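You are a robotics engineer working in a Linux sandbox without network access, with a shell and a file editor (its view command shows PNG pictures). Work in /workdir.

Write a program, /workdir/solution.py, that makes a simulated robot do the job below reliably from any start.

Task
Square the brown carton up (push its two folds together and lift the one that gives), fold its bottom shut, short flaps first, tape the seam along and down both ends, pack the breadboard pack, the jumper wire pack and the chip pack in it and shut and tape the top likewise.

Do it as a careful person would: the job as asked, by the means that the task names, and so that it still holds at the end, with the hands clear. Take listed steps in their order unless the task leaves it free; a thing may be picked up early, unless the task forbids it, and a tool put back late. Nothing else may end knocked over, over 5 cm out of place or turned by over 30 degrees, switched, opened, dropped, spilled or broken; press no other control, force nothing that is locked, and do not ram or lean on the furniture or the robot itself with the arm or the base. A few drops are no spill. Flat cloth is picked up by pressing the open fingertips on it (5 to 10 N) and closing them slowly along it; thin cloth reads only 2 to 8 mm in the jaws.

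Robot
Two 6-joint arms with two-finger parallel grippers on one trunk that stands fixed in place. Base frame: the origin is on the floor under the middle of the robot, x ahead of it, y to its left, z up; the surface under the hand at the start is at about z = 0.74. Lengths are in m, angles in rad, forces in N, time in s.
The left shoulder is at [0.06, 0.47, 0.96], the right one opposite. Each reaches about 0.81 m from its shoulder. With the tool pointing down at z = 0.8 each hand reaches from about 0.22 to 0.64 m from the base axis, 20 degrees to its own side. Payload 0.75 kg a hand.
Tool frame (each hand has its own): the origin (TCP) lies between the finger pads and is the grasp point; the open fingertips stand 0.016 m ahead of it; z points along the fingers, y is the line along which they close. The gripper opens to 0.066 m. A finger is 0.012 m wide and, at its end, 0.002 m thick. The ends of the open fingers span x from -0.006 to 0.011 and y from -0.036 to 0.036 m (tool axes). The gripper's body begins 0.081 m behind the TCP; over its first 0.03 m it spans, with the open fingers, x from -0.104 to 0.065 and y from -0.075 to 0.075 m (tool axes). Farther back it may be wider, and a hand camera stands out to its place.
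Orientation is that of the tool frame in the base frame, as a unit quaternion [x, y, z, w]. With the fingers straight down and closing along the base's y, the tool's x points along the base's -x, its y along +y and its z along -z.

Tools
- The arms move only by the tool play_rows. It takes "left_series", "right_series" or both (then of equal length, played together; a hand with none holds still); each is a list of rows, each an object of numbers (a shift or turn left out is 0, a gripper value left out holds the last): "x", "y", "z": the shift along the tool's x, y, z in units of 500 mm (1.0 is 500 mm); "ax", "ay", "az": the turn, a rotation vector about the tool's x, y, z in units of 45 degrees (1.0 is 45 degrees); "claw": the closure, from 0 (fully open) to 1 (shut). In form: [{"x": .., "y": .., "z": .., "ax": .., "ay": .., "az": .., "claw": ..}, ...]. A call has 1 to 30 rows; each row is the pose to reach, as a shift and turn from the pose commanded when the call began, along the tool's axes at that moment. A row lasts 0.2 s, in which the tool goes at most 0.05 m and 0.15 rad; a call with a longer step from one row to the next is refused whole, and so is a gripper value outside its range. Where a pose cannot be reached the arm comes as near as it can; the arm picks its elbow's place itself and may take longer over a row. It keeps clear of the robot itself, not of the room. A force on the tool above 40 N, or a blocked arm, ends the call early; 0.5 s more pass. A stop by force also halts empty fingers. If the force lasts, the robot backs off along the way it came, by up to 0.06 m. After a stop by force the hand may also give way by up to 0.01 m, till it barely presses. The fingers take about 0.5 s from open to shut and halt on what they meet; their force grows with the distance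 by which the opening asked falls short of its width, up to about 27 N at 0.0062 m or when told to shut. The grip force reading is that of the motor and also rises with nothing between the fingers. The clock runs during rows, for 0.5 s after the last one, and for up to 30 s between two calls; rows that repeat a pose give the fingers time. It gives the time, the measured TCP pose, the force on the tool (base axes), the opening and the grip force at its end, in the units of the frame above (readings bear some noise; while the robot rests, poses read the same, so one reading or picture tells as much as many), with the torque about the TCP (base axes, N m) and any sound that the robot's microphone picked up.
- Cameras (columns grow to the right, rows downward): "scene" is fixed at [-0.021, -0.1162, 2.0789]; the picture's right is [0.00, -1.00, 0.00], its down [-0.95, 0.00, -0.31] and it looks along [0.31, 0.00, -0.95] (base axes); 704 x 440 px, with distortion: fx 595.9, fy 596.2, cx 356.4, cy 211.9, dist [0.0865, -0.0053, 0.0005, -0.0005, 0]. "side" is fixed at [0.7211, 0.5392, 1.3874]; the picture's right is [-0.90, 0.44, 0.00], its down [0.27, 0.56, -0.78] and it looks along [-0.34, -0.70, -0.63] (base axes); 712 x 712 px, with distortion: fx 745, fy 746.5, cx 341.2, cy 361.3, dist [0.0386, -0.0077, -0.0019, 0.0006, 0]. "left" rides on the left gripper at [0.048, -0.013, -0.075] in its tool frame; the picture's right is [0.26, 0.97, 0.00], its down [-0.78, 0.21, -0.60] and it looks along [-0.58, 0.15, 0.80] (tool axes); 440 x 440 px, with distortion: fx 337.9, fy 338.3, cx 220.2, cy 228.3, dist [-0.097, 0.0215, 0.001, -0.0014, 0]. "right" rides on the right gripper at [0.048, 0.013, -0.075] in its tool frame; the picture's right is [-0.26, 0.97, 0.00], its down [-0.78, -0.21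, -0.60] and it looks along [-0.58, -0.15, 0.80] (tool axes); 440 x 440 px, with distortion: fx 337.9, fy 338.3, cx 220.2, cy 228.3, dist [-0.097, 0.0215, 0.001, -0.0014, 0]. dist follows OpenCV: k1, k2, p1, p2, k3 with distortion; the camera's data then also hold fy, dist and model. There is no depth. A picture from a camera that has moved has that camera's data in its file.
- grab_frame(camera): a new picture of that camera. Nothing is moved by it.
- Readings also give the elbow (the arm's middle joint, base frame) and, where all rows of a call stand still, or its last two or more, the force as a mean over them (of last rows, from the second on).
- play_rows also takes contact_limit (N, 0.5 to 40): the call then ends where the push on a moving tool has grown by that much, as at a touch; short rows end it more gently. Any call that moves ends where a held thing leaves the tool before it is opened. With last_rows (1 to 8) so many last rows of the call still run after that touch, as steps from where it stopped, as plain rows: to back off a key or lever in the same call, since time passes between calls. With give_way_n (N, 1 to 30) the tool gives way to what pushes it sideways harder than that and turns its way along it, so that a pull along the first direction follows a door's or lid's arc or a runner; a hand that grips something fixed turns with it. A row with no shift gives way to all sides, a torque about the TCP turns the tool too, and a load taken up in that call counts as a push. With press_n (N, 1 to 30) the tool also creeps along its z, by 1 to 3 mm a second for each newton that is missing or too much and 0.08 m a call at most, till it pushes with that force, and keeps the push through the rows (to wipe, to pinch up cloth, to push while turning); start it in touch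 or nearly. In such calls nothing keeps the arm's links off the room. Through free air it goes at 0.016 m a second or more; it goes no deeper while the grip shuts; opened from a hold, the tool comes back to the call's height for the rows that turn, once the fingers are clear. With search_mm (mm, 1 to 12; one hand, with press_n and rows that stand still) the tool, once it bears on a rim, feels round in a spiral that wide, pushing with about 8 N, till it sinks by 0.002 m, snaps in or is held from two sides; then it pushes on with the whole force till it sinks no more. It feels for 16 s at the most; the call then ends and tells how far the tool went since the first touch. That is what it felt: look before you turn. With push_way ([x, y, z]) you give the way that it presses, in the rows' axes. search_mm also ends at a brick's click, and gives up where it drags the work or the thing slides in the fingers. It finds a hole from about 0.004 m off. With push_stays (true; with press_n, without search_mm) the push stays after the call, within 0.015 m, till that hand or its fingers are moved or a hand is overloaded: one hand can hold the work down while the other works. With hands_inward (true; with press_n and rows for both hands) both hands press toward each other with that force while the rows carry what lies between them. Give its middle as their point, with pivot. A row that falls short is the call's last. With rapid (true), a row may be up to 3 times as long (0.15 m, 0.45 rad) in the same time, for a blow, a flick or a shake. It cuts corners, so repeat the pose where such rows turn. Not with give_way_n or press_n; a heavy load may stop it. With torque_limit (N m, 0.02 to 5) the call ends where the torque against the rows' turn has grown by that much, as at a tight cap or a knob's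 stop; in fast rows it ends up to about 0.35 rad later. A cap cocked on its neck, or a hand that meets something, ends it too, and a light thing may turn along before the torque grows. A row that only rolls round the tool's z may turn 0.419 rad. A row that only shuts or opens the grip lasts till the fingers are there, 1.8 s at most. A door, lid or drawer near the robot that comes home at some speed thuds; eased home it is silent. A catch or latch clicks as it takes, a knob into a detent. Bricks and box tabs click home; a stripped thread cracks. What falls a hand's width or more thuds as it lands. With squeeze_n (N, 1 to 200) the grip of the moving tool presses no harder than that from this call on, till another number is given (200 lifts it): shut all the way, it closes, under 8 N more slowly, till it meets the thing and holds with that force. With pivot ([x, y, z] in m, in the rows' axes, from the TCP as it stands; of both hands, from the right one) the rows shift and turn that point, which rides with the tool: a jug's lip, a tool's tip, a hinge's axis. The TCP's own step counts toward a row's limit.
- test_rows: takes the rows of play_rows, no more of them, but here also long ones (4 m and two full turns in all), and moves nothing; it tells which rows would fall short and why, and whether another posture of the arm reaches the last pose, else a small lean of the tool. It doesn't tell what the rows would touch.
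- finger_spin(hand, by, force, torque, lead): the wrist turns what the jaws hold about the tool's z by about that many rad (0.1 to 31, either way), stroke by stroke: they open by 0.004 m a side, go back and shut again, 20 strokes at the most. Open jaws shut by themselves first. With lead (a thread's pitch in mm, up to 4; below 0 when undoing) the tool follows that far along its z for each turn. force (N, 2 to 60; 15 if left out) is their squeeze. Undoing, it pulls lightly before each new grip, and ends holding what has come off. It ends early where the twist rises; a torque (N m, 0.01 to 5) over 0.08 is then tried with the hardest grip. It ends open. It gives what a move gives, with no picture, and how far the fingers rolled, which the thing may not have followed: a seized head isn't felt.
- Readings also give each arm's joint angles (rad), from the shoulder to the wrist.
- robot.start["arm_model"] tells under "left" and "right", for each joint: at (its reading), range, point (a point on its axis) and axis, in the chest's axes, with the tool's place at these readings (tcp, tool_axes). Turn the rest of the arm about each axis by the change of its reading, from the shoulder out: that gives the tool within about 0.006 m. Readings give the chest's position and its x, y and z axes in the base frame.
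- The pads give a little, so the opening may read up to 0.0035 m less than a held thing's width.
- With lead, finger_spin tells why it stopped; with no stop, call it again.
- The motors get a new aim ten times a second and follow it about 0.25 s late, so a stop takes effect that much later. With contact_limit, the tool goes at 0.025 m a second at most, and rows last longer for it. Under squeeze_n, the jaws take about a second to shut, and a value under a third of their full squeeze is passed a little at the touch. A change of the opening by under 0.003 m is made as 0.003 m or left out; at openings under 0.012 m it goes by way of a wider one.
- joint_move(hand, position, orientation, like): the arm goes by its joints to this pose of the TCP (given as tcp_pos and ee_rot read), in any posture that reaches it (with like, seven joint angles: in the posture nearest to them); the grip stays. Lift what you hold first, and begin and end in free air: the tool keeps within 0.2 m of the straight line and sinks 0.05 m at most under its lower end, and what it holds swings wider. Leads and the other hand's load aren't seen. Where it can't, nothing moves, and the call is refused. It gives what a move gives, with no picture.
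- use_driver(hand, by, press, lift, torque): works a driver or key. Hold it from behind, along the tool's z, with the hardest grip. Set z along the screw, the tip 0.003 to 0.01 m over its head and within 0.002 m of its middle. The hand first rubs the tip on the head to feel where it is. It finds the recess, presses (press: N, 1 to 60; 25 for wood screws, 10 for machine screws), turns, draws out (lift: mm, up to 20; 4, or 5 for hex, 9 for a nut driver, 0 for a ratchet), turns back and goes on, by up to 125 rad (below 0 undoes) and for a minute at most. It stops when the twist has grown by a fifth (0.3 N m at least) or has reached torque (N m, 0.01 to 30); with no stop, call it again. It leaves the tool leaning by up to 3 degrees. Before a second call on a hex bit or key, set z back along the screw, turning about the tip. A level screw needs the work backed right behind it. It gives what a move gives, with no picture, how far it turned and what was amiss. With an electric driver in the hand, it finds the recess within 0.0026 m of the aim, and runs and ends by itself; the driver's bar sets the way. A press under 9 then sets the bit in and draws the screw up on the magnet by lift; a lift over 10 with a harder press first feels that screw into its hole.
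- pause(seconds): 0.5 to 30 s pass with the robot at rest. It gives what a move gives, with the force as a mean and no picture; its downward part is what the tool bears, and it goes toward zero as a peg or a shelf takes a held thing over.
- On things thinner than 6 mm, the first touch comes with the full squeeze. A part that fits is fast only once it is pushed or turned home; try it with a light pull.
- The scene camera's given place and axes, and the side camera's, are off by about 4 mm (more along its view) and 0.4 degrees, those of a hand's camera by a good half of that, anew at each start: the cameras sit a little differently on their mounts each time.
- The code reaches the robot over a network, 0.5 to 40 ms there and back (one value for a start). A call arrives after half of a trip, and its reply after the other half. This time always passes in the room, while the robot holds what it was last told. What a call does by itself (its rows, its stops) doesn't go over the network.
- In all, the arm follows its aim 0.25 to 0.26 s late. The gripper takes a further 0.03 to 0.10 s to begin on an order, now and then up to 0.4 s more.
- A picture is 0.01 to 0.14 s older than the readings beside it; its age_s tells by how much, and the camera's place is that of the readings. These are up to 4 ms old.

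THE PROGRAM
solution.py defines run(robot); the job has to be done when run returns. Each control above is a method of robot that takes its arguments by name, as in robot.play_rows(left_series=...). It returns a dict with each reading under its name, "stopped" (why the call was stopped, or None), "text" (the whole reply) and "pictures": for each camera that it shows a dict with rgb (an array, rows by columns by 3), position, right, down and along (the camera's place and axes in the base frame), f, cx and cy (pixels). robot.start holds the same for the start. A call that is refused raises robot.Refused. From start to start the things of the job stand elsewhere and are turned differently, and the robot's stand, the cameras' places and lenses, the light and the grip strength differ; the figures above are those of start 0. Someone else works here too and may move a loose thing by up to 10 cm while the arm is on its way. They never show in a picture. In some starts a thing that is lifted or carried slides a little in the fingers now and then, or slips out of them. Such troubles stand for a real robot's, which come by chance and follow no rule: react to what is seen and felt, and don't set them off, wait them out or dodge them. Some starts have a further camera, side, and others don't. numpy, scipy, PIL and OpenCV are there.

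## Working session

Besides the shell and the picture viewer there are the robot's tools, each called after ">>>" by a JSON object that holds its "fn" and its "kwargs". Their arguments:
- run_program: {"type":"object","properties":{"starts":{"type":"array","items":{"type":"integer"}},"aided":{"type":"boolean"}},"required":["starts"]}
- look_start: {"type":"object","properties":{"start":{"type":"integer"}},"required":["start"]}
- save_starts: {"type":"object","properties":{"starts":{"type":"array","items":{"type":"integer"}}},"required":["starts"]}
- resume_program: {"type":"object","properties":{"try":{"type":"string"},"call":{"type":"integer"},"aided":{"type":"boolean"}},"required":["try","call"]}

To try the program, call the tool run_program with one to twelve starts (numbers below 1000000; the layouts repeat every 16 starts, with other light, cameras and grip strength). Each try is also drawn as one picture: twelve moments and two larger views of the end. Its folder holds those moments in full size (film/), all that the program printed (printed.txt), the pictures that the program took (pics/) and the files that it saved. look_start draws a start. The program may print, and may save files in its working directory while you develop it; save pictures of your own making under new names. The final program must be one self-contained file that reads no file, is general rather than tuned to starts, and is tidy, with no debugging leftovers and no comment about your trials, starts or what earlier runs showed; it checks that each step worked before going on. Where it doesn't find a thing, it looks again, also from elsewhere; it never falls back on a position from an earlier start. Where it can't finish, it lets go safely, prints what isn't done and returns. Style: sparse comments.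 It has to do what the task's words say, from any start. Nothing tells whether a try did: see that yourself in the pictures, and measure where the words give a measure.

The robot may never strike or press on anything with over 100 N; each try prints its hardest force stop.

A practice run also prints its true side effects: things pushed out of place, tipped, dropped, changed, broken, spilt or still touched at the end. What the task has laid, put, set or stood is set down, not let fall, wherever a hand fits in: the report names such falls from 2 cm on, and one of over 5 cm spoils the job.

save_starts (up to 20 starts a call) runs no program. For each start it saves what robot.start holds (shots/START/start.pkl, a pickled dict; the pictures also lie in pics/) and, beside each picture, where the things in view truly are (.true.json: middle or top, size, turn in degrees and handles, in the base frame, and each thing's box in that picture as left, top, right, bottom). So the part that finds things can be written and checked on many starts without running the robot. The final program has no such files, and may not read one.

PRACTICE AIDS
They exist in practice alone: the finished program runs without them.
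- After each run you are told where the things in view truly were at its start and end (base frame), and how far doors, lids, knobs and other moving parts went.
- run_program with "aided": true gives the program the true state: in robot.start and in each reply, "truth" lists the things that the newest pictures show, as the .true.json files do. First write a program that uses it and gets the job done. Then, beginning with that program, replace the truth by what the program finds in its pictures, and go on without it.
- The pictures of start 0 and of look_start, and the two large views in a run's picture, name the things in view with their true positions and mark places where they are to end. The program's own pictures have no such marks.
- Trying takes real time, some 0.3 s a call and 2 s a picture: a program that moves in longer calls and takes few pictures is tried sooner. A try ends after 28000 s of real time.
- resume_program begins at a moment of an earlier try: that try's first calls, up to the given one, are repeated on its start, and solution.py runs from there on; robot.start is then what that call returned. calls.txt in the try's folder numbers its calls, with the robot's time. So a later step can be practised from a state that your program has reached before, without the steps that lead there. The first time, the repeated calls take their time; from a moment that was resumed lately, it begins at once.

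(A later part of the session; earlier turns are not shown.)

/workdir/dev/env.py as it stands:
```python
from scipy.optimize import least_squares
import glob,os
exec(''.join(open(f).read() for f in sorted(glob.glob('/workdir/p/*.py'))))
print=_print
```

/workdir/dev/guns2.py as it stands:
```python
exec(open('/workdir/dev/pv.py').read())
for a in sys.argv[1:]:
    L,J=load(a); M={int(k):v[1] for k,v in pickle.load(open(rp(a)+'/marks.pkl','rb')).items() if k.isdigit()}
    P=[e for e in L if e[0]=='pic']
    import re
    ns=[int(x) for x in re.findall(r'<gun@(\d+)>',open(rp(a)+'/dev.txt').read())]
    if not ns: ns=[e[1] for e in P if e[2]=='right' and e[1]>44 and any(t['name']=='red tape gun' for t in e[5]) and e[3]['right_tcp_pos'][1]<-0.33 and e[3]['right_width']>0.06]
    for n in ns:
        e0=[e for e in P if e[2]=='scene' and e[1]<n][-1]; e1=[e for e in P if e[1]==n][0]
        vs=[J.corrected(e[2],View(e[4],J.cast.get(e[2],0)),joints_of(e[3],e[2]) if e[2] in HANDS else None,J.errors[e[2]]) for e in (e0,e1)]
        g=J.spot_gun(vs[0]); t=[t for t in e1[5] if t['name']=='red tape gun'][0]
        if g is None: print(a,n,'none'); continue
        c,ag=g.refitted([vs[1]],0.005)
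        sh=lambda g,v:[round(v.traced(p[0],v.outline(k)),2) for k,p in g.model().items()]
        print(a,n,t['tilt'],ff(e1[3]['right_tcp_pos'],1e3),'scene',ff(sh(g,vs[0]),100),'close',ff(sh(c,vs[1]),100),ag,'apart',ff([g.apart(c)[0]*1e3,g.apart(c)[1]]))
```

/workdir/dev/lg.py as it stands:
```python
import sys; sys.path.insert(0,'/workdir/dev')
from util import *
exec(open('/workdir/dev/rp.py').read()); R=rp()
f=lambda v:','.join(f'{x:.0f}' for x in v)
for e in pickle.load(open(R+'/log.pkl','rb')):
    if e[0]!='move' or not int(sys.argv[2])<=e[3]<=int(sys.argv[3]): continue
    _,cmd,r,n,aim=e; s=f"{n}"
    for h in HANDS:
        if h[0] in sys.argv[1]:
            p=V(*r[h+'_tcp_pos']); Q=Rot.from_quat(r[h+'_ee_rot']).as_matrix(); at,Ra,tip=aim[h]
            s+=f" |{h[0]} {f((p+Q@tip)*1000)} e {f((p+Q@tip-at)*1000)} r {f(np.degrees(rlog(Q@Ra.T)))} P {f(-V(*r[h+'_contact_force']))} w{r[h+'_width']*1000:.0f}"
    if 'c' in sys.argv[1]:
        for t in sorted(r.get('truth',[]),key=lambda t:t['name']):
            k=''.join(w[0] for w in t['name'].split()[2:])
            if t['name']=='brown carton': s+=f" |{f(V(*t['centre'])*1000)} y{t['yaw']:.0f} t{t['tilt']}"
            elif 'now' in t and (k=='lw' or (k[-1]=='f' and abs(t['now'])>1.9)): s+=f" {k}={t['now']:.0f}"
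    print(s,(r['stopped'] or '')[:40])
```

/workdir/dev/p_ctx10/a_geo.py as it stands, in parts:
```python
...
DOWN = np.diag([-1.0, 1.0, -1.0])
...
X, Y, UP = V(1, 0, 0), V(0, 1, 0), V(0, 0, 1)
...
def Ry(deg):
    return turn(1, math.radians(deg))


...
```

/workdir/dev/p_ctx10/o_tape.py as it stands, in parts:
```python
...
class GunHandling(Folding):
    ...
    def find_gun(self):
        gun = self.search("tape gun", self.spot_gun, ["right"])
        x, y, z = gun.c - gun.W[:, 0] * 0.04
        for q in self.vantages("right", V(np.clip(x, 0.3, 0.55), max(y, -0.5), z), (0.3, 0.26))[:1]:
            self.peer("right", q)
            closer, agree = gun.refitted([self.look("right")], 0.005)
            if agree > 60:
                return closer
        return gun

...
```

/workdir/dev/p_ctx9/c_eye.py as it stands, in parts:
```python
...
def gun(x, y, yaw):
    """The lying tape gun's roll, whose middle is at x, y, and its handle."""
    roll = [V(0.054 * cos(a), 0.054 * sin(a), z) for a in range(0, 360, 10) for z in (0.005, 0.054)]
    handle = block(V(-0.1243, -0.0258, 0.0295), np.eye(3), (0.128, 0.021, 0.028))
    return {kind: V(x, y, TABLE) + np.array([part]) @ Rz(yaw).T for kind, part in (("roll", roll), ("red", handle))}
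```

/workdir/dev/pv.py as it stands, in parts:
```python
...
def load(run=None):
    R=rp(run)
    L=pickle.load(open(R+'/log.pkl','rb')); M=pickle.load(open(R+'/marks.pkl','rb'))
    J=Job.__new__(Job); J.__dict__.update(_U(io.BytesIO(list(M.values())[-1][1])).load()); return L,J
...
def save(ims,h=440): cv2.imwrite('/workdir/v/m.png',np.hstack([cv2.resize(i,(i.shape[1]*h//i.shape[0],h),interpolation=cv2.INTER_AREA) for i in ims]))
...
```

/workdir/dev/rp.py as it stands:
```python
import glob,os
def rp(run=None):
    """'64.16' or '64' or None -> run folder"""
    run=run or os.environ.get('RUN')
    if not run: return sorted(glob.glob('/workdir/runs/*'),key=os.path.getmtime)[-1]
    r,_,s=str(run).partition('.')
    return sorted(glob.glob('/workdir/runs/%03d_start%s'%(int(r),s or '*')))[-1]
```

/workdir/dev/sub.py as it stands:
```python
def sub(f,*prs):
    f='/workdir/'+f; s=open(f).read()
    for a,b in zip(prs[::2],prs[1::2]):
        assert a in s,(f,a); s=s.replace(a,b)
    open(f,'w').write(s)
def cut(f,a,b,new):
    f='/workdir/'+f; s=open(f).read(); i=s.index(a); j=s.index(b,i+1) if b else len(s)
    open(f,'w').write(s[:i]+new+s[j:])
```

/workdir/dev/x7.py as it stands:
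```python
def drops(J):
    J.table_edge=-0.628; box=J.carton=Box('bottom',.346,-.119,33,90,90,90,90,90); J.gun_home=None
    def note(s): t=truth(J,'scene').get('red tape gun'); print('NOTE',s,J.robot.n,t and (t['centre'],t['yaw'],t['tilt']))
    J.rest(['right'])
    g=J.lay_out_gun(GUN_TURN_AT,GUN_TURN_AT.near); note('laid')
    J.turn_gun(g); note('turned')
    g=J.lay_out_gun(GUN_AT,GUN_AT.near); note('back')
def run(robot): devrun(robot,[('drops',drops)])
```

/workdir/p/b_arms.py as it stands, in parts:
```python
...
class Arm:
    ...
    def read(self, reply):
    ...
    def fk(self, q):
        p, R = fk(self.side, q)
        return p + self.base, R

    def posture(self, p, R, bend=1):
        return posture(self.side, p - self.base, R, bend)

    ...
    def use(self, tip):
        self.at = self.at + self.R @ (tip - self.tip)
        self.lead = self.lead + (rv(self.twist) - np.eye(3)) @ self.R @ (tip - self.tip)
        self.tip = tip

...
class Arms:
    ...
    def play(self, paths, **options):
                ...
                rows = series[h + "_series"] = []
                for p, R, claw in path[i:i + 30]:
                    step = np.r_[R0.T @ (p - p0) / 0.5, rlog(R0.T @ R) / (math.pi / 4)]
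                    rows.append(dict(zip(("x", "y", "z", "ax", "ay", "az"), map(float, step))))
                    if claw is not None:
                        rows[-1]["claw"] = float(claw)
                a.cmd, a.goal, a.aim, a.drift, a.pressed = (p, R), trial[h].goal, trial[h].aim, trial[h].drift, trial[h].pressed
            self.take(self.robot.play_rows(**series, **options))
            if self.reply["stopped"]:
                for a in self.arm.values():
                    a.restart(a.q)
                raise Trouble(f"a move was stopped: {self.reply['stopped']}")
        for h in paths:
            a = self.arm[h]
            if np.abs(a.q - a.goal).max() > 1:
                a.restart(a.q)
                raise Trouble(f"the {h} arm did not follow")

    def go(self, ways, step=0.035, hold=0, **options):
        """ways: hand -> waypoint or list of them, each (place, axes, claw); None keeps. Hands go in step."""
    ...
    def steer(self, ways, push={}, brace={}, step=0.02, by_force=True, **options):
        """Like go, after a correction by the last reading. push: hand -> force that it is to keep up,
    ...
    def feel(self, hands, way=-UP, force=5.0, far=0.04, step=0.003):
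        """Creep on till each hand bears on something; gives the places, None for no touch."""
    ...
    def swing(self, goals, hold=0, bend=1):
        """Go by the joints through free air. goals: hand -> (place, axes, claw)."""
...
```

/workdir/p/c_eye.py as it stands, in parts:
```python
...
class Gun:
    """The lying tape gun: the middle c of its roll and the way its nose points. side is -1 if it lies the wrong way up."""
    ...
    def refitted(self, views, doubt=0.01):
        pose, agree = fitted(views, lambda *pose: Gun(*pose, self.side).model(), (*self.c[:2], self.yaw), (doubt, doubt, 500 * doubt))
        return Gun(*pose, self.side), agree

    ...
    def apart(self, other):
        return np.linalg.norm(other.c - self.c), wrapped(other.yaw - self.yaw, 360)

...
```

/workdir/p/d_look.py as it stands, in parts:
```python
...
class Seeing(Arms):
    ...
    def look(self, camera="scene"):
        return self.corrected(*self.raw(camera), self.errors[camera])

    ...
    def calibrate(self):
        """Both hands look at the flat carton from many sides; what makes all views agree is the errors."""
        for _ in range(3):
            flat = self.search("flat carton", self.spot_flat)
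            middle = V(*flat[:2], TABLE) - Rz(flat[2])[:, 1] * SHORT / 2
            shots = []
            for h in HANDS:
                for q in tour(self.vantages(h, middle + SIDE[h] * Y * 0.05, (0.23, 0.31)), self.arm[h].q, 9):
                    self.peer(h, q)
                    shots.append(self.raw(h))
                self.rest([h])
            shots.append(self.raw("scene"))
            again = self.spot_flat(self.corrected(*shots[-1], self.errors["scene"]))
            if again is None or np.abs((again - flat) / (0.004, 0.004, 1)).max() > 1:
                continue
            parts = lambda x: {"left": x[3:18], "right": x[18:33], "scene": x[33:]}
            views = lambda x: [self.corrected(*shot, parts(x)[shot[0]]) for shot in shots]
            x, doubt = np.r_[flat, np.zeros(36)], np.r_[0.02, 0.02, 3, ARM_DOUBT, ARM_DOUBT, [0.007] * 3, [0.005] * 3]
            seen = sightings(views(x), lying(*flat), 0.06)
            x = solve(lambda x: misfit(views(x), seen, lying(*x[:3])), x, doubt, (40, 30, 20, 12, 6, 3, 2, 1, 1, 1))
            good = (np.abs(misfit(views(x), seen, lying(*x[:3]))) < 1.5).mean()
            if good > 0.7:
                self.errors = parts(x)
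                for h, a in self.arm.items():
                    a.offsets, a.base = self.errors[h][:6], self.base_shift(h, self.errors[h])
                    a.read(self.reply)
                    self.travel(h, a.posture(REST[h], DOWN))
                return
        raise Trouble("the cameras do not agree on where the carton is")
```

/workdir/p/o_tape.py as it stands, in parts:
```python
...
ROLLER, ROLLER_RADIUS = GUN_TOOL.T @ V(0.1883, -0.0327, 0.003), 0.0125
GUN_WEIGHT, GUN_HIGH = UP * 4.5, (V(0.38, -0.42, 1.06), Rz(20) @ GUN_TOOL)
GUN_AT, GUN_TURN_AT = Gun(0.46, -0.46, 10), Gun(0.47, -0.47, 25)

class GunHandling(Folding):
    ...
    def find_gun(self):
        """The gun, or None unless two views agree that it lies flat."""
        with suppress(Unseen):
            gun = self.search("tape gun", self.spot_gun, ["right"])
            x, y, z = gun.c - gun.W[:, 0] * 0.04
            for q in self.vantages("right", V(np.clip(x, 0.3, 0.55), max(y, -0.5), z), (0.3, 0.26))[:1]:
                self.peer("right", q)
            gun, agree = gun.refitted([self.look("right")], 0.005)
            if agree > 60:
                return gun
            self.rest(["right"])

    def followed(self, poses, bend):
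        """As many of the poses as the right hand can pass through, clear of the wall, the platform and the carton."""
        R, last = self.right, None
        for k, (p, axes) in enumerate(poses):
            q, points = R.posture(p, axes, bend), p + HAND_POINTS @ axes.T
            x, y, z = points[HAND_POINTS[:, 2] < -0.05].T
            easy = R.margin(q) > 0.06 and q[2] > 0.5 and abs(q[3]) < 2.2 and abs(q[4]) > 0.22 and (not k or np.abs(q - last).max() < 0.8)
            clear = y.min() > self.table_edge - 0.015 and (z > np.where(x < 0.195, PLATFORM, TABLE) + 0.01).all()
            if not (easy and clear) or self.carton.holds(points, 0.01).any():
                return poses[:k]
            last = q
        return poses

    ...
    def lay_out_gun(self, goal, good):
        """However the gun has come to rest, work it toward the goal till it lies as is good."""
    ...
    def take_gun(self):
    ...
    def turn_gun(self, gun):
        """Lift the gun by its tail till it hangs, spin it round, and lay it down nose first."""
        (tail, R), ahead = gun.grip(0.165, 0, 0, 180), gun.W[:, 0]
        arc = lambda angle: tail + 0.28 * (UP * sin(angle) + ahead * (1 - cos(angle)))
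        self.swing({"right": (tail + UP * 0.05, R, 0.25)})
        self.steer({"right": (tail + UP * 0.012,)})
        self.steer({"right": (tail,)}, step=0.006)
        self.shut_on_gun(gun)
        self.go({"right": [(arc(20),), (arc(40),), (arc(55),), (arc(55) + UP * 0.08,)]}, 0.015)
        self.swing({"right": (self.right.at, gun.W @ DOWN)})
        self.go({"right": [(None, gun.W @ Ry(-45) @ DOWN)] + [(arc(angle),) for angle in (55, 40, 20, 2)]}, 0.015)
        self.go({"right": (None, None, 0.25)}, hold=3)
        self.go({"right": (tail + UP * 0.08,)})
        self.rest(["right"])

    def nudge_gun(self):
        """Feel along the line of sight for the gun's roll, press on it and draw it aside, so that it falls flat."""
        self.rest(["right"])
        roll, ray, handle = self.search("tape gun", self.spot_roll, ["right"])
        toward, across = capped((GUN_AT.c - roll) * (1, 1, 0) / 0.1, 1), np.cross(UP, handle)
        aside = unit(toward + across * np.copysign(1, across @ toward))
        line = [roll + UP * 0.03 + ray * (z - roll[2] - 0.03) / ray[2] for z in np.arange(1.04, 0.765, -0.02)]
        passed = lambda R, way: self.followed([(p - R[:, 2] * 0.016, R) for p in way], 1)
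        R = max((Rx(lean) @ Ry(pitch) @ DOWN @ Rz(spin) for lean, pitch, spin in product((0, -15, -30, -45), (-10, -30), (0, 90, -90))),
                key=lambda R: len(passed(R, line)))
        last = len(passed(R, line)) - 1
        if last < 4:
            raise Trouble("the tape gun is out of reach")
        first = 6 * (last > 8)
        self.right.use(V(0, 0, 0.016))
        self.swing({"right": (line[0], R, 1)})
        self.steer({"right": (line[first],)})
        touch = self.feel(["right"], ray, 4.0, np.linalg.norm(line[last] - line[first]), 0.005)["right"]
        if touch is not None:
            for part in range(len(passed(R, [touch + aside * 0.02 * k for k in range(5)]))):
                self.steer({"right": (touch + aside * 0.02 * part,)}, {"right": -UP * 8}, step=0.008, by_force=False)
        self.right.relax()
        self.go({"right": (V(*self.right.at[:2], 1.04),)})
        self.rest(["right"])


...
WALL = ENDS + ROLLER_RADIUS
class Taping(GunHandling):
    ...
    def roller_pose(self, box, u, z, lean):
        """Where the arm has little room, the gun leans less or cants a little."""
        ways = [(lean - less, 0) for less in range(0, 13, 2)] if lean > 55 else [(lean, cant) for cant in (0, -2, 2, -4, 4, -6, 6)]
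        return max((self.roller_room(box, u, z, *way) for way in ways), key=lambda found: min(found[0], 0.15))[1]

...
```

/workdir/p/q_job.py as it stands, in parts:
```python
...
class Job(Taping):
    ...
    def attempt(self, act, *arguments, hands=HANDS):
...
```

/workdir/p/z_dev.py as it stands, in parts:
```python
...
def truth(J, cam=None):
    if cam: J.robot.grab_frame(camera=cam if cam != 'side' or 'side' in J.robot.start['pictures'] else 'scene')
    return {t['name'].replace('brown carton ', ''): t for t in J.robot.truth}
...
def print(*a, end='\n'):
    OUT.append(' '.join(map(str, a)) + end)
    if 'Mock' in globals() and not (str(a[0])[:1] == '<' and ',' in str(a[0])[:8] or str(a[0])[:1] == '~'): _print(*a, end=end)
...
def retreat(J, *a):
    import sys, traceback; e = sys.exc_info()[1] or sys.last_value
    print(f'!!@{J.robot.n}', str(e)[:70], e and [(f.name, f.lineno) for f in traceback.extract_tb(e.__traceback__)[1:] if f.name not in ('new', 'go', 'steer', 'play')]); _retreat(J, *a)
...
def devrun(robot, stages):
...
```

```bash
cd /workdir && RUN=67.16 python3 dev/lg.py r 284 326 | cut -c1-100; python3 dev/guns2.py 67.16; ls runs/067_start16/film
```

```text
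284 |r 239,-448,1062 e -1,2,2 r 1,0,-0 P -1,0,1 w66 
286 |r 290,-360,1040 e -3,-1,-0 r 1,2,-0 P 1,-0,1 w0 
287 |r 300,-395,919 e -1,1,-1 r 1,1,-1 P 0,-0,-1 w0 
288 |r 300,-397,914 e -1,0,-1 r 1,1,-1 P -0,1,-0 w0 
289 |r 300,-399,909 e -1,-0,-1 r 1,1,-1 P 1,-1,-1 w0 
290 |r 301,-401,904 e -0,-0,-2 r 1,1,-1 P 0,0,-1 w0 
291 |r 302,-401,900 e 0,1,-1 r 1,2,-1 P -1,0,-1 w0 
292 |r 302,-404,896 e -0,-0,-0 r 1,1,-1 P 0,1,-1 w0 
293 |r 302,-405,891 e -0,-0,-0 r 1,2,-1 P -0,0,-2 w0 
294 |r 303,-407,887 e 0,-1,0 r 1,2,-1 P -1,0,-1 w0 
295 |r 303,-409,881 e 0,-1,-1 r 1,1,-1 P -0,-0,-2 w0 
296 |r 303,-411,877 e 0,-1,-0 r 1,2,-1 P -1,0,-2 w0 
297 |r 303,-412,872 e -0,-1,-0 r 1,2,-1 P -0,-1,-1 w0 
298 |r 304,-413,867 e 1,-1,-0 r 1,1,-1 P -1,-1,-2 w0 
299 |r 304,-414,862 e -0,-1,-1 r 1,2,-1 P -0,0,-2 w0 
300 |r 304,-416,857 e 0,-1,-1 r 1,1,-1 P -1,-1,-1 w0 
301 |r 305,-417,853 e 1,-0,0 r 1,1,-1 P 0,0,-1 w0 
302 |r 305,-419,847 e 0,-1,-1 r 1,1,-2 P -0,0,-1 w0 
303 |r 304,-419,843 e -1,1,-1 r 1,1,-1 P -0,-0,-2 w0 
304 |r 306,-421,839 e 0,1,-0 r 1,1,-1 P -1,-1,-2 w0 
305 |r 307,-422,833 e 1,1,-1 r 1,1,-1 P -2,-2,-3 w0 
306 |r 308,-424,829 e 1,1,-1 r 1,1,-1 P -1,0,-3 w0 
307 |r 308,-425,824 e 1,1,-1 r 1,1,-1 P -1,-1,-3 w0 
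308 |r 308,-428,820 e 1,-1,-0 r 1,1,-1 P -1,-0,-3 w0 
309 |r 309,-430,814 e 2,-1,-1 r 1,1,-1 P -2,-0,-3 w0 
310 |r 310,-431,810 e 2,-0,-1 r 1,1,-1 P -1,-0,-2 w0 
311 |r 310,-433,805 e 2,-1,-0 r 1,1,-1 P -1,-2,-4 w0 
312 |r 310,-434,800 e 2,-1,-1 r 1,1,-1 P -4,-0,-3 w0 
313 |r 311,-436,796 e 3,-1,-0 r 1,1,-1 P -2,-0,-3 w0 
314 |r 311,-438,791 e 2,-2,-1 r 1,1,-1 P -2,-0,-3 w0 
315 |r 312,-438,787 e 3,-1,1 r 1,1,-1 P -3,-2,-4 w0 
316 |r 311,-441,782 e 2,-3,-0 r 1,1,-1 P -0,-2,-3 w0 
317 |r 312,-442,777 e 3,-2,0 r 1,1,-1 P -2,-1,-3 w0 
318 |r 310,-437,1040 e -3,1,-0 r 2,1,0 P -0,-0,1 w0 
319 |r 237,-450,1063 e -3,1,3 r 1,0,-0 P -2,-1,-1 w66 
321 |r 241,-463,945 e 1,2,2 r 2,1,-1 P -0,-1,-1 w66 
323 |r 228,-429,841 e 2,1,1 r 1,1,-2 P 2,1,-1 w50 
324 |r 207,-436,809 e 0,1,3 r 0,1,-2 P -1,-0,-1 w50 
325 |r 207,-438,791 e 0,-1,25 r 0,1,-2 P -2,0,-1 w50 
326 |r 207,-438,791 e 0,-1,25 r 0,1,-1 P -2,0,-8 w14 
00_388s.png
01_390s.png
02_390s.png
03_393s.png
04_393s.png
05_398s.png
06_398s.png
07_419s.png
08_419s.png
09_426s.png
10_426s.png
11_439s.pngTraceback (most recent call last):
  File "/workdir/dev/guns2.py", line 9, in <module>
    e0=[e for e in P if e[2]=='scene' and e[1]<n][-1]; e1=[e for e in P if e[1]==n][0]
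                                                          ~~~~~~~~~~~~~~~~~~~~~~~~~^^^
IndexError: list index out of range
```

View /workdir/runs/067_start16/film.png

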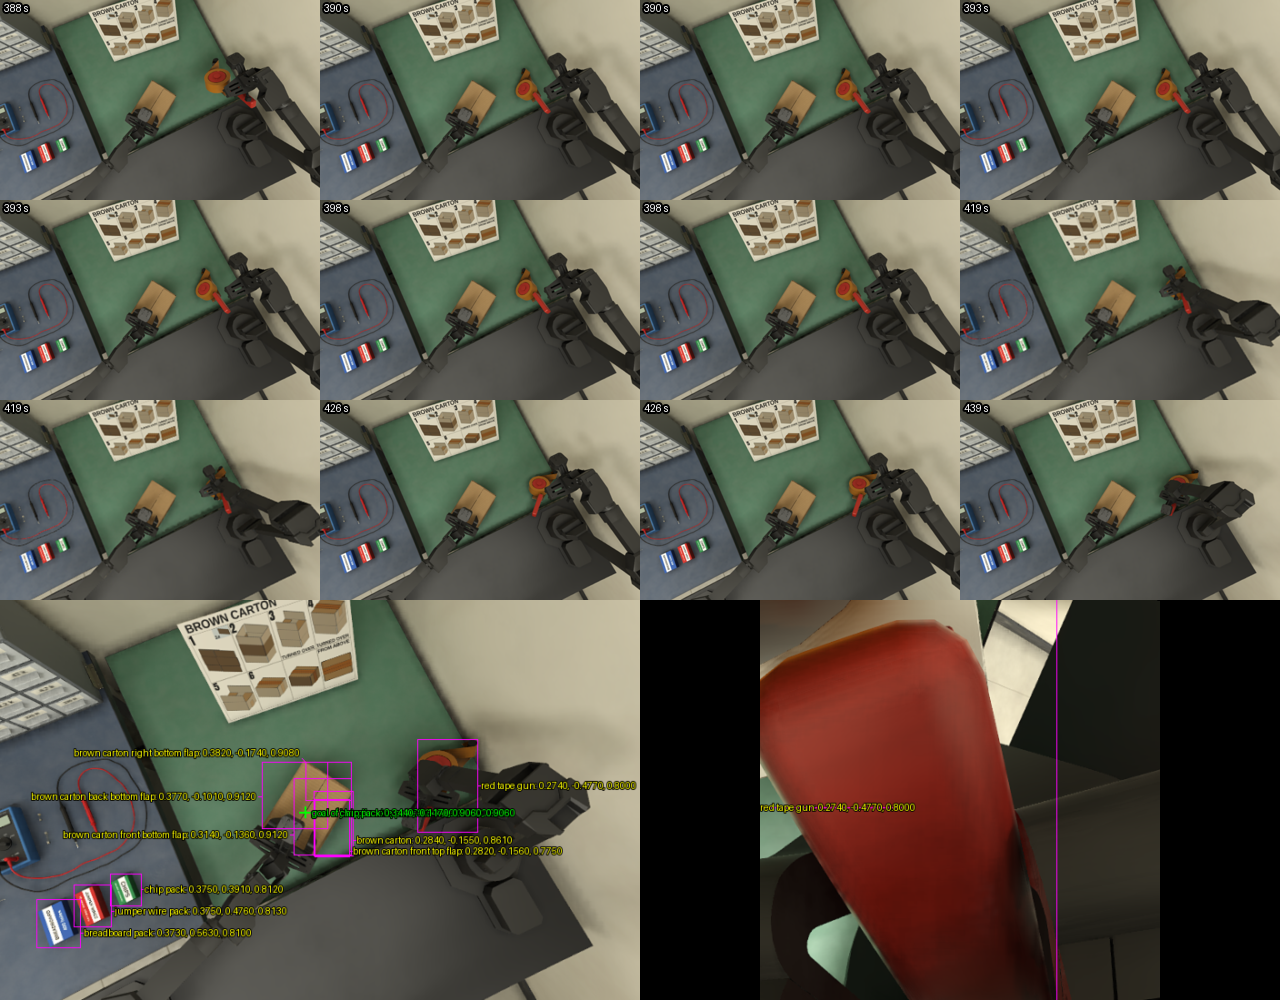

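```bash
cd /workdir && sed -i 's/    for n in ns:/    for n in [n for n in ns if any(e[1]==n for e in P)]:/' dev/guns2.py && python3 dev/guns2.py 67.16
```

```text
67.16 322 27 241,-463,945 scene 39,41 close 12,19 98 apart 10,-3
```

```bash
cd /workdir && cat > /tmp/e1.py <<'EOF'
exec(open('dev/sub.py').read())
sub('p/o_tape.py','''            gun, agree = gun.refitted([self.look("right")], 0.005)
            if agree > 60:
                return gun
''','''            closer, agree = gun.refitted([self.look("right")], 0.005)
            if agree > (60 if gun.apart(closer)[0] < 0.006 else 150):
                return closer
''',
'''clear = y.min() > self.table_edge - 0.015 and (z''','''clear = p[0] > 0.235 and y.min() > self.table_edge - 0.015 and (z''',
'''        touch = self.feel(["right"], ray, 4.0, np.linalg.norm(line[last] - line[first]), 0.005)["right"]
        if touch is not None:
            for part in range(len(passed(R, [touch + aside * 0.02 * k for k in range(5)]))):
                self.steer({"right": (touch + aside * 0.02 * part,)}, {"right": -UP * 8}, step=0.008, by_force=False)
''','''        self.feel(["right"], ray, 4.0, np.linalg.norm(line[last] - line[first]), 0.005)
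        way = [self.right.pos + aside * 0.02 * k for k in range(5)]
        for p in way[:len(passed(R, way))]:
            self.steer({"right": (p,)}, {"right": -UP * 8}, step=0.008, by_force=False)
''')
s=open('dev/x7.py').read()
s=s.replace("g=J.lay_out_gun(GUN_TURN_AT,GUN_TURN_AT.near); note('laid')","""for _ in range(3):
        g=J.attempt(J.lay_out_gun,GUN_TURN_AT,GUN_TURN_AT.near,hands=['right'])
        if g: break
    note('laid')""")
open('dev/x7.py','w').write(s)
EOF
python3 /tmp/e1.py; ./mk dev/x7.py 65.16 274 drops
```

```text
resume 065_start16 274
```

>>> {"fn": "resume_program", "kwargs": {"try": "065_start16", "call": 274, "aided": true}}

```text
start 16: the program ran to its end; ended at 892 s after 515 calls; force stops 1, the hardest at 40 N; side effects: kit carton back bottom is still touched; kit carton front bottom is still touched; kit gun is still touched; picture: runs/068_start16/film.png
truly, at the start (base frame, m): brown carton middle [0.324, -0.124, 0.742], turned -102.0 degrees; breadboard pack middle [0.595, 0.119, 0.75], turned -38.0 degrees; brown carton inside top [0.28, -0.115, 0.813], turned -102.0 degrees; jumper wire pack middle [0.418, 0.076, 0.753], turned 91.0 degrees; chip pack middle [0.516, -0.049, 0.752], turned 68.0 degrees; brown carton back top flap middle [0.379, -0.279, 0.751], turned to 0.0 degrees (shut 90.0, open 0.0); brown carton back wall middle [0.295, -0.261, 0.751], turned to 178.0 degrees (shut 90.0, open 0.0); brown carton front top flap middle [0.408, -0.142, 0.742], turned to 0.0 degrees (shut 90.0, open 0.0); red tape gun middle [0.428, -0.483, 0.769], turned 2.0 degrees; brown carton left top flap middle [0.411, -0.112, 0.748], turned to 0.0 degrees (shut 90.0, open 0.0); brown carton back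 bottom flap middle [0.21, -0.243, 0.751], turned to 0.0 degrees (shut 90.0, open 0.0); brown carton left bottom flap middle [0.25, -0.077, 0.748], turned to 0.0 degrees (shut 90.0, open 0.0); brown carton left wall middle [0.33, -0.094, 0.748], turned to 2.0 degrees (shut 90.0, open 0.0); brown carton front bottom flap middle [0.24, -0.106, 0.742], turned to 0.0 degrees (shut 90.0, open 0.0); carton leaflet middle [0.781, -0.237, 0.873], turned -96.0 degrees
truly, at the end (base frame, m): brown carton middle [0.285, -0.155, 0.861], turned -58.0 degrees; breadboard pack middle [0.373, 0.563, 0.81], turned 0.0 degrees; brown carton inside top [0.346, -0.116, 0.906], turned -58.0 degrees; jumper wire pack middle [0.375, 0.476, 0.813], turned -180.0 degrees; chip pack middle [0.375, 0.391, 0.812], turned -180.0 degrees; brown carton left bottom flap middle [0.311, -0.063, 0.909], turned to 89.5 degrees (shut 90.0, open 0.0); brown carton front bottom flap middle [0.316, -0.136, 0.915], turned to 85.8 degrees (shut 90.0, open 0.0); brown carton back bottom flap middle [0.379, -0.101, 0.914], turned to 87.1 degrees (shut 90.0, open 0.0); brown carton left wall middle [0.293, -0.032, 0.861], turned to 88.1 degrees (shut 90.0, open 0.0); brown carton right bottom flap middle [0.383, -0.174, 0.908], turned to 89.6 degrees (shut 90.0, open 0.0); brown carton back wall middle [0.409, -0.082, 0.861], turned to 91.9 degrees (shut 90.0, open 0.0); red tape gun middle [0.465, -0.499, 0.789], turned 29.0 degrees; brown carton left top flap middle [0.293, -0.032, 0.779], turned to 0.0 degrees (shut 90.0, open 0.0); brown carton right wall middle [0.402, -0.204, 0.861], turned to 88.1 degrees (shut 90.0, open 0.0); brown carton front top flap middle [0.285, -0.155, 0.775], turned to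 -1.0 degrees (shut 90.0, open 0.0)
truly, parts that move: brown carton back top flap turns from 90 (shut) to 0 (open) degrees: 0 at the start, 0 to 0 on the way, 0 at the end; brown carton back wall turns from 90 (shut) to 0 (open) degrees: 178 at the start, 91.9 to 178 on the way, 91.9 at the end; brown carton front top flap turns from 90 (shut) to 0 (open) degrees: 0 at the start, -2.7 to 0 on the way, -1 at the end; brown carton left top flap turns from 90 (shut) to 0 (open) degrees: 0 at the start, 0 to 0 on the way, 0 at the end; brown carton back bottom flap turns from 90 (shut) to 0 (open) degrees: 0 at the start, 0 to 90.3 on the way, 87.1 at the end; brown carton left bottom flap turns from 90 (shut) to 0 (open) degrees: 0 at the start, 0 to 90 on the way, 89.5 at the end; brown carton left wall turns from 90 (shut) to 0 (open) degrees: 2 at the start, 2 to 88.1 on the way, 88.1 at the end; brown carton front bottom flap turns from 90 (shut) to 0 (open) degrees: 0 at the start, 0 to 90.3 on the way, 85.8 at the end
NOTE@431 right hand out of reach, approached as far as the arm can: row 1 (row 1: the arm would meet the robot's body; short by 0.005 m and 0.0 rad)
NOTE@432 right hand out of reach, approached as far as the arm can: row 1 (row 1: the arm would meet the robot's body; short by 0.004 m and 0.0 rad)
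NOTE@433 right hand out of reach, approached as far as the arm can: row 1 (row 1: the arm would meet the robot's body; short by 0.005 m and 0.0 rad)
NOTE@434 right hand out of reach, approached as far as the arm can: row 1 (row 1: the arm would meet the robot's body; short by 0.005 m and 0.0 rad)
NOTE@435 right hand out of reach, approached as far as the arm can: row 1 (row 1: the arm would meet the robot's body; short by 0.006 m and 0.0 rad)
!!@710 the tape gun does not lie as it should [('lay_out_gun', 1444)]
NOTE laid 782 ([0.441, -0.497, 0.769], 24.0, 0)
EXC Trouble('a move was stopped: stopped in row 30 (right hand): the force on the tool passed its limit at 40 N (the readings are from after the stop)
```

```bash
cd /workdir && cat runs/068*/dev.txt | cut -c1-200
```

```text
== drops 274
<gun@279> None true 278,-428,821 y-6 t49 err None
<gun@283> None true 278,-428,821 y-6 t49 err None
nudged 324
<gun@335> None true 250,-494,820 y-47 t47 err None
<gun@346> None true 251,-494,820 y-47 t47 err None
nudged 382
<gun@390> None true 233,-485,803 y-72 t30 err None
<gun@401> None true 234,-485,803 y-72 t29 err None
NOTE@431 right hand out of reach, approached as far as the arm can: row 1 (row 1: the arm would meet the robot's body; short by 0.005 m and 0.0 rad)
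NOTE@432 right hand out of reach, approached as far as the arm can: row 1 (row 1: the arm would meet the robot's body; short by 0.004 m and 0.0 rad)
NOTE@433 right hand out of reach, approached as far as the arm can: row 1 (row 1: the arm would meet the robot's body; short by 0.005 m and 0.0 rad)
NOTE@434 right hand out of reach, approached as far as the arm can: row 1 (row 1: the arm would meet the robot's body; short by 0.005 m and 0.0 rad)
NOTE@435 right hand out of reach, approached as far as the arm can: row 1 (row 1: the arm would meet the robot's body; short by 0.006 m and 0.0 rad)
nudged 442
<gun@449> ('249,-507', 'y-82 s1') true 233,-475,769 y-81 t0 err -0,2
nudged 490
moved 490
<gun@493> ('251,-508', 'y-82 s1') true 235,-475,769 y-81 t0 err -1,2
nudged 534
moved 534
<gun@537> ('250,-508', 'y-82 s1') true 235,-475,769 y-81 t0 err -1,2
nudged 578
moved 578
<gun@581> ('251,-508', 'y-82 s1') true 235,-475,769 y-81 t0 err -0,2
nudged 622
moved 622
<gun@625> ('251,-508', 'y-82 s1') true 235,-475,769 y-81 t0 err -0,2
nudged 666
moved 666
<gun@669> ('251,-508', 'y-82 s1') true 235,-475,769 y-81 t0 err -0,2
nudged 710
moved 710
Trying again: the tape gun does not lie as it should.
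!!@710 the tape gun does not lie as it should [('lay_out_gun', 1444)]
<gun@716> ('251,-508', 'y-82 s1') true 236,-475,769 y-81 t0 err -1,2
nudged 753
moved 753
<gun@756> ('314,-487', 'y-81 s1') true 299,-453,769 y-81 t0 err -1,1
moved 766
<gun@769> ('463,-462', 'y9 s1') true 427,-478,769 y10 t0 err 2,-1
moved 778
<gun@781> ('472,-473', 'y24 s1') true 441,-497,769 y24 t0 err 2,-1
NOTE laid 782 ([0.441, -0.497, 0.769], 24.0, 0)
STOP@789 stopped in row 30 (right hand): the force on the tool passed its limit
EXC Trouble('a move was stopped: stopped in row 30 (right hand): the force on the tool passed its limit at 40 N (the readings are from after the stop); the commanded pose is now the measured one') [('
```

```bash
cd /workdir && RUN=68.16 python3 dev/lg.py r 472 490 | cut -c1-100;  RUN=68.16 python3 dev/lg.py r 783 790 | cut -c1-100; python3 - <<'EOF'
from PIL import Image
import glob
im=Image.open('/workdir/runs/068_start16/film.png'); print(im.size); im.crop((0,600,1280,1000)).save('/workdir/v/m.png')
EOF
```

```text
472 |r 251,-477,849 e 1,7,18 r 1,1,-1 P -0,-0,-2 w0 
473 |r 250,-478,844 e 0,7,18 r 1,1,-1 P 0,-0,-2 w0 
474 |r 251,-481,840 e 1,6,18 r 1,1,-1 P -0,-1,-2 w0 
475 |r 251,-483,836 e 1,6,19 r 1,1,-1 P -0,-0,-2 w0 
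476 |r 251,-484,830 e 1,6,18 r 1,1,-1 P -0,-1,-2 w0 
477 |r 252,-486,825 e 2,7,18 r 1,1,-1 P -0,-0,-2 w0 
478 |r 251,-488,820 e 1,6,17 r 1,1,-1 P -1,-0,-1 w0 
479 |r 252,-489,816 e 2,7,18 r 1,1,-1 P -1,0,-2 w0 
480 |r 251,-492,811 e 1,6,18 r 1,1,-1 P 0,0,-2 w0 
481 |r 251,-494,806 e 1,6,17 r 1,1,-1 P -0,-1,-2 w0 
482 |r 251,-495,802 e 1,6,18 r 1,1,-1 P -0,-0,-1 w0 
483 |r 253,-496,799 e 3,7,20 r 1,1,-1 P 6,-2,-23 w0 
484 |r 251,-494,816 e -2,1,16 r 1,1,-2 P 1,1,2 w0 
485 |r 269,-489,814 e -3,-0,14 r 1,2,-2 P 2,0,-0 w0 
486 |r 290,-482,814 e -1,1,14 r 1,1,-2 P 2,1,-1 w0 
487 |r 309,-476,813 e -2,1,13 r 1,1,-1 P 2,0,0 w0 
488 |r 328,-471,813 e -2,-0,13 r 1,1,-1 P 2,-0,-0 w0 
489 |r 327,-461,1064 e -1,9,24 r 2,1,-0 P -0,0,1 w0 
490 |r 239,-442,1087 e -1,8,27 r 1,0,-0 P -1,-0,-1 w66 
783 |r 334,-566,817 e 2,-1,1 r 1,0,-1 P -0,0,-1 w50 
784 |r 332,-566,777 e 0,-0,-1 r 1,1,-2 P -1,-0,-0 w50 
785 |r 333,-566,765 e 0,-1,-1 r 1,1,-2 P -0,1,-2 w50 
786 |r 333,-566,765 e 1,-1,-1 r 1,1,-2 P -1,1,-3 w22 
787 |r 441,-517,1067 e 0,-0,-8 r 2,2,-1 P 1,1,6 w22 
788 |r 442,-516,1073 e 1,0,-3 r 2,1,-0 P 1,-0,4 w22 
789 |r 349,-550,832 e 17,16,56 r 1,-1,3 P -1,1,3 w22 stopped in row 30 (right hand): the forc
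(1280, 1000)
```

```bash
cd /workdir && grep -c "NOTE@" runs/05[5-9]*/dev.txt runs/06*/dev.txt; grep -h "NOTE@" runs/05*/dev.txt runs/06[0-4]*/dev.txt | cut -c1-160 | head; ls runs/068_start16/film
```

```text
runs/064_start16/dev.txt:0
runs/064_start17/dev.txt:0
runs/064_start18/dev.txt:0
runs/064_start19/dev.txt:0
runs/065_start16/dev.txt:0
runs/066_start16/dev.txt:0
runs/067_start16/dev.txt:2
runs/068_start16/dev.txt:5
00_388s.png
01_419s.png
02_440s.png
03_451s.png
04_488s.png
05_502s.png
06_550s.png
07_620s.png
08_662s.png
09_741s.png
10_820s.png
11_892s.pnggrep: runs/05[5-9]*/dev.txt: No such file or directory
grep: runs/05*/dev.txt: No such file or directory
```

View /workdir/v/m.png

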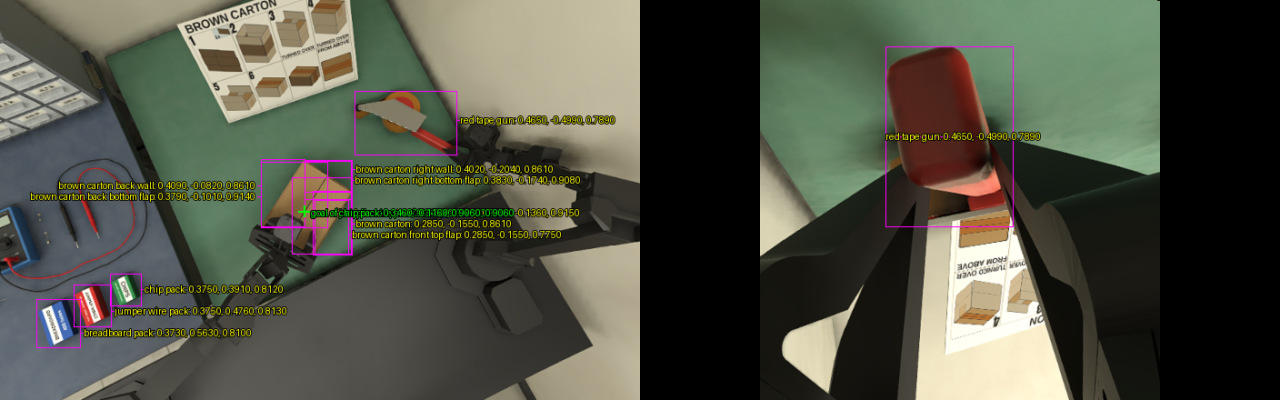

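```bash
cd /workdir && cat > /tmp/e1.py <<'EOF'
exec(open('dev/sub.py').read())
sub('p/o_tape.py','''        self.go({"right": [(None, gun.W @ Ry(-45) @ DOWN)] + [(arc(angle),) for angle in (55, 40, 20, 2)]}, 0.015)
''','''        self.go({"right": (None, gun.W @ Ry(-45) @ DOWN)})
        self.go({"right": [(arc(angle), gun.W @ Ry(-0.8 * angle) @ DOWN) for angle in (55, 40, 20, 2)]}, 0.015)
''','Gun(0.47, -0.47, 25)','Gun(0.45, -0.45, 25)',
'clear = p[0] > 0.235 and','clear = p[0] > 0.25 and')
sub('p/b_arms.py','''            if self.reply["stopped"]:
''','''            if self.reply["stopped"] or "out of reach" in self.reply["text"]:
''','''{self.reply['stopped']}")''','''{self.reply['stopped'] or 'out of reach'}")''')
EOF
python3 /tmp/e1.py; cat > dev/x7.py <<'EOF'
def drops(J):
    def note(s): t=truth(J,'scene').get('red tape gun'); print('NOTE',s,J.robot.n,t and (t['centre'],t['yaw'],t['tilt']))
    J.retreat(['right'])
    for _ in range(3):
        g=J.attempt(J.lay_out_gun,GUN_AT,GUN_AT.near,hands=['right'])
        if g: break
    note('laid')
    box=J.carton; ready=J.roller_pose(box,-WALL-0.045,0.05,30)
    for k,part in enumerate((1,0.5,0,0.75,0.25,1)):
        for _ in range(3):
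            if J.attempt(lambda: J.take_gun() or True, hands=['right']): break
        else: raise Done
        R=J.right; q0=R.goal; q1=R.posture(ready[0]-ready[1]@ROLLER,ready[1]); R.use(np.zeros(3))
        try:
            J.swing({'right':R.fk(q0+(q1-q0)*part)})
            J.go({'right':(None,None,0)},hold=6)
        except Trouble as e: print('slip',e)
        J.gun_taken=False; J.retreat(['right']); note(f'drop{part}')
def run(robot): devrun(robot,[('drops',drops)])
EOF
./mk dev/x7.py 68.16 789 drops; grep -n "text" dev/mock.py | head
```

```text
resume 068_start16 789
2:import sys,os,io,contextlib,traceback,pickle,json,glob,time
20:        s.r.update(stopped=None,text='',truth=[])
122:    with contextlib.redirect_stdout(o): run(M)
```

>>> {"fn": "resume_program", "kwargs": {"try": "068_start16", "call": 789, "aided": true}}

```text
start 16: the program ran to its end; ended at 1208 s after 234 calls; force stops 1, the hardest at 48 N; side effects: kit carton back bottom is still touched; kit carton front bottom is still touched; picture: runs/069_start16/film.png
truly, at the start (base frame, m): brown carton middle [0.324, -0.124, 0.742], turned -102.0 degrees; breadboard pack middle [0.595, 0.119, 0.75], turned -38.0 degrees; brown carton inside top [0.28, -0.115, 0.813], turned -102.0 degrees; jumper wire pack middle [0.418, 0.076, 0.753], turned 91.0 degrees; chip pack middle [0.516, -0.049, 0.752], turned 68.0 degrees; brown carton back top flap middle [0.379, -0.279, 0.751], turned to 0.0 degrees (shut 90.0, open 0.0); brown carton back wall middle [0.295, -0.261, 0.751], turned to 178.0 degrees (shut 90.0, open 0.0); brown carton front top flap middle [0.408, -0.142, 0.742], turned to 0.0 degrees (shut 90.0, open 0.0); red tape gun middle [0.428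, -0.483, 0.769], turned 2.0 degrees; brown carton left top flap middle [0.411, -0.112, 0.748], turned to 0.0 degrees (shut 90.0, open 0.0); brown carton back bottom flap middle [0.21, -0.243, 0.751], turned to 0.0 degrees (shut 90.0, open 0.0); brown carton left bottom flap middle [0.25, -0.077, 0.748], turned to 0.0 degrees (shut 90.0, open 0.0); brown carton left wall middle [0.33, -0.094, 0.748], turned to 2.0 degrees (shut 90.0, open 0.0); brown carton front bottom flap middle [0.24, -0.106, 0.742], turned to 0.0 degrees (shut 90.0, open 0.0); carton leaflet middle [0.781, -0.237, 0.873], turned -96.0 degrees
truly, at the end (base frame, m): brown carton middle [0.262, -0.145, 0.861], turned -63.0 degrees; breadboard pack middle [0.373, 0.563, 0.81], turned 0.0 degrees; brown carton inside top [0.325, -0.112, 0.906], turned -63.0 degrees; jumper wire pack middle [0.375, 0.476, 0.813], turned -180.0 degrees; chip pack middle [0.375, 0.391, 0.812], turned -180.0 degrees; brown carton back bottom flap middle [0.356, -0.089, 0.924], turned to 71.1 degrees (shut 90.0, open 0.0); brown carton front bottom flap middle [0.292, -0.129, 0.924], turned to 71.0 degrees (shut 90.0, open 0.0); brown carton left bottom flap middle [0.295, -0.049, 0.909], turned to 89.1 degrees (shut 90.0, open 0.0); brown carton right bottom flap middle [0.353, -0.168, 0.909], turned to 89.1 degrees (shut 90.0, open 0.0); brown carton back wall middle [0.386, -0.073, 0.861], turned to 87.4 degrees (shut 90.0, open 0.0); brown carton left wall middle [0.277, -0.019, 0.861], turned to 92.6 degrees (shut 90.0, open 0.0); brown carton right wall middle [0.371, -0.199, 0.861], turned to 92.6 degrees (shut 90.0, open 0.0); brown carton left top flap middle [0.277, -0.019, 0.779], turned to 0.0 degrees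 (shut 90.0, open 0.0); brown carton front top flap middle [0.262, -0.145, 0.775], turned to 1.0 degrees (shut 90.0, open 0.0); brown carton right top flap middle [0.371, -0.199, 0.779], turned to 0.6 degrees (shut 90.0, open 0.0); red tape gun middle [0.515, -0.447, 0.769], turned 83.0 degrees
truly, parts that move: brown carton back top flap turns from 90 (shut) to 0 (open) degrees: 0 at the start, 0 to 0 on the way, 0 at the end; brown carton back wall turns from 90 (shut) to 0 (open) degrees: 178 at the start, 87.4 to 178 on the way, 87.4 at the end; brown carton front top flap turns from 90 (shut) to 0 (open) degrees: 0 at the start, -2.7 to 4.1 on the way, 1 at the end; brown carton left top flap turns from 90 (shut) to 0 (open) degrees: 0 at the start, 0 to 0 on the way, 0 at the end; brown carton back bottom flap turns from 90 (shut) to 0 (open) degrees: 0 at the start, 0 to 90.3 on the way, 71.1 at the end; brown carton left bottom flap turns from 90 (shut) to 0 (open) degrees: 0 at the start, 0 to 90 on the way, 89.1 at the end; brown carton left wall turns from 90 (shut) to 0 (open) degrees: 2 at the start, 2 to 92.6 on the way, 92.6 at the end; brown carton front bottom flap turns from 90 (shut) to 0 (open) degrees: 0 at the start, 0 to 90.3 on the way, 71 at the end
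!!@789 None None
NOTE laid 808 ([0.425, -0.476, 0.769], 10.0, 0)
thud!!@827 the right arm did not follow []
NOTE drop1 831 None
thud!!@862 the right arm did not follow []
NOTE drop0.5 866 ([0.398, -0.342, 0.789], 37.0, 90)
thud!!@931 the tape gun is not to be seen [('search', 736)]
NOTE drop0 935 ([0.402, -0.388, 0.769], 30.0, 0)
```

```bash
cd /workdir; cat runs/069*/dev.txt | cut -c1-160 | grep -v "^Trying"
```

```text
== drops 789
!!@789 None None
<gun@795> ('513,-486', 'y29 s1') true 485,-512,769 y28 t0 err 2,-1
moved 804
<gun@807> ('460,-460', 'y10 s1') true 425,-476,769 y10 t0 err 1,-2
NOTE laid 808 ([0.425, -0.476, 0.769], 10.0, 0)
<gun@811> ('460,-460', 'y10 s1') true 425,-476,769 y10 t0 err 1,-2
thud!!@827 the right arm did not follow []
NOTE drop1 831 None
<gun@834> ('591,-440', 'y118 s1') true 615,-467,769 y118 t0 err 4,0
moved 844
<gun@847> ('462,-461', 'y10 s1') true 426,-477,769 y11 t0 err 2,-2
thud!!@862 the right arm did not follow []
NOTE drop0.5 866 ([0.398, -0.342, 0.789], 37.0, 90)
<gun@877> None true 398,-342,789 y37 t90 err None
<gun@888> None true 398,-342,789 y37 t90 err None
nudged 915
<gun@918> ('443,-376', 'y22 s1') true 412,-398,769 y22 t0 err 1,-2
thud!!@931 the tape gun is not to be seen [('search', 736)]
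NOTE drop0 935 ([0.402, -0.388, 0.769], 30.0, 0)
<gun@938> ('430,-361', 'y30 s1') true 402,-388,769 y30 t0 err 2,-1
NOTE@951 right hand out of reach, approached as far as the arm can: row 1 (row 1: the arm can't take that pose from this posture; short by 0.0 m and 
slip a move was stopped: out of reach
!!@951 a move was stopped: out of reach []
NOTE drop0.75 955 ([0.599, -0.252, 0.769], 93.0, 0)
<gun@958> ('591,-216', 'y93 s1') true 599,-252,769 y93 t0 err 5,0
moved 968
<gun@971> ('459,-460', 'y11 s1') true 424,-477,769 y12 t0 err 1,-2
thud!!@986 a move was stopped: out of reach []
NOTE drop0.25 990 ([0.37, -0.453, 0.769], 51.0, 0)
<gun@993> ('388,-417', 'y51 s1') true 370,-453,769 y51 t0 err 4,0
moved 1002
<gun@1005> ('457,-459', 'y11 s1') true 421,-475,769 y11 t0 err 2,-2
thudthud!!@1019 a move was stopped: out of reach []
NOTE drop1 1023 ([0.515, -0.447, 0.769], 83.0, 0)
```

```bash
cd /workdir && RUN=69.16 python3 dev/lg.py r 789 794 | cut -c1-100; python3 - <<'EOF'
exec(open('/workdir/dev/pv.py').read())
L,J=load('69.16')
for e in L:
    if e[0]=='move' and ('out of reach' in e[2]['text'] or e[2]['stopped']): print(e[3],[l for l in e[2]['text'].split('\n') if 'reach' in l or 'stop' in l], e[2]['right_joint angles'])
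EOF
grep -n "==\|<gun" runs/064_start19/dev.txt | head -12
```

```text
790 |r 364,-549,789 e 21,-3,-40 r -0,3,-158 P -3,-0,2 w48 
791 |r 241,-449,1058 e -125,98,268 r 51,22,118 P -2,0,-0 w48 
792 |r 239,-449,1060 e -1,1,0 r 1,1,-0 P -1,0,2 w66 
794 |r 419,-485,944 e 0,0,1 r 2,1,-1 P 3,1,-0 w66 
951 ["right hand out of reach, approached as far as the arm can: row 1 (row 1: the arm can't take that pose from this posture; short by 0.0 m and 0.07 rad)", 'stops so far: 2, the hardest at 48 N'] [0.691, -0.281, 0.0, 1.915, -0.531, 0.859, -2.079]
1:== cal 0
3:== park 45
7:== square 107
12:== stand 171
15:== short 198
18:== close 217
71:== flip 381
76:== load 436
99:== short2 587
102:== close2 606
```

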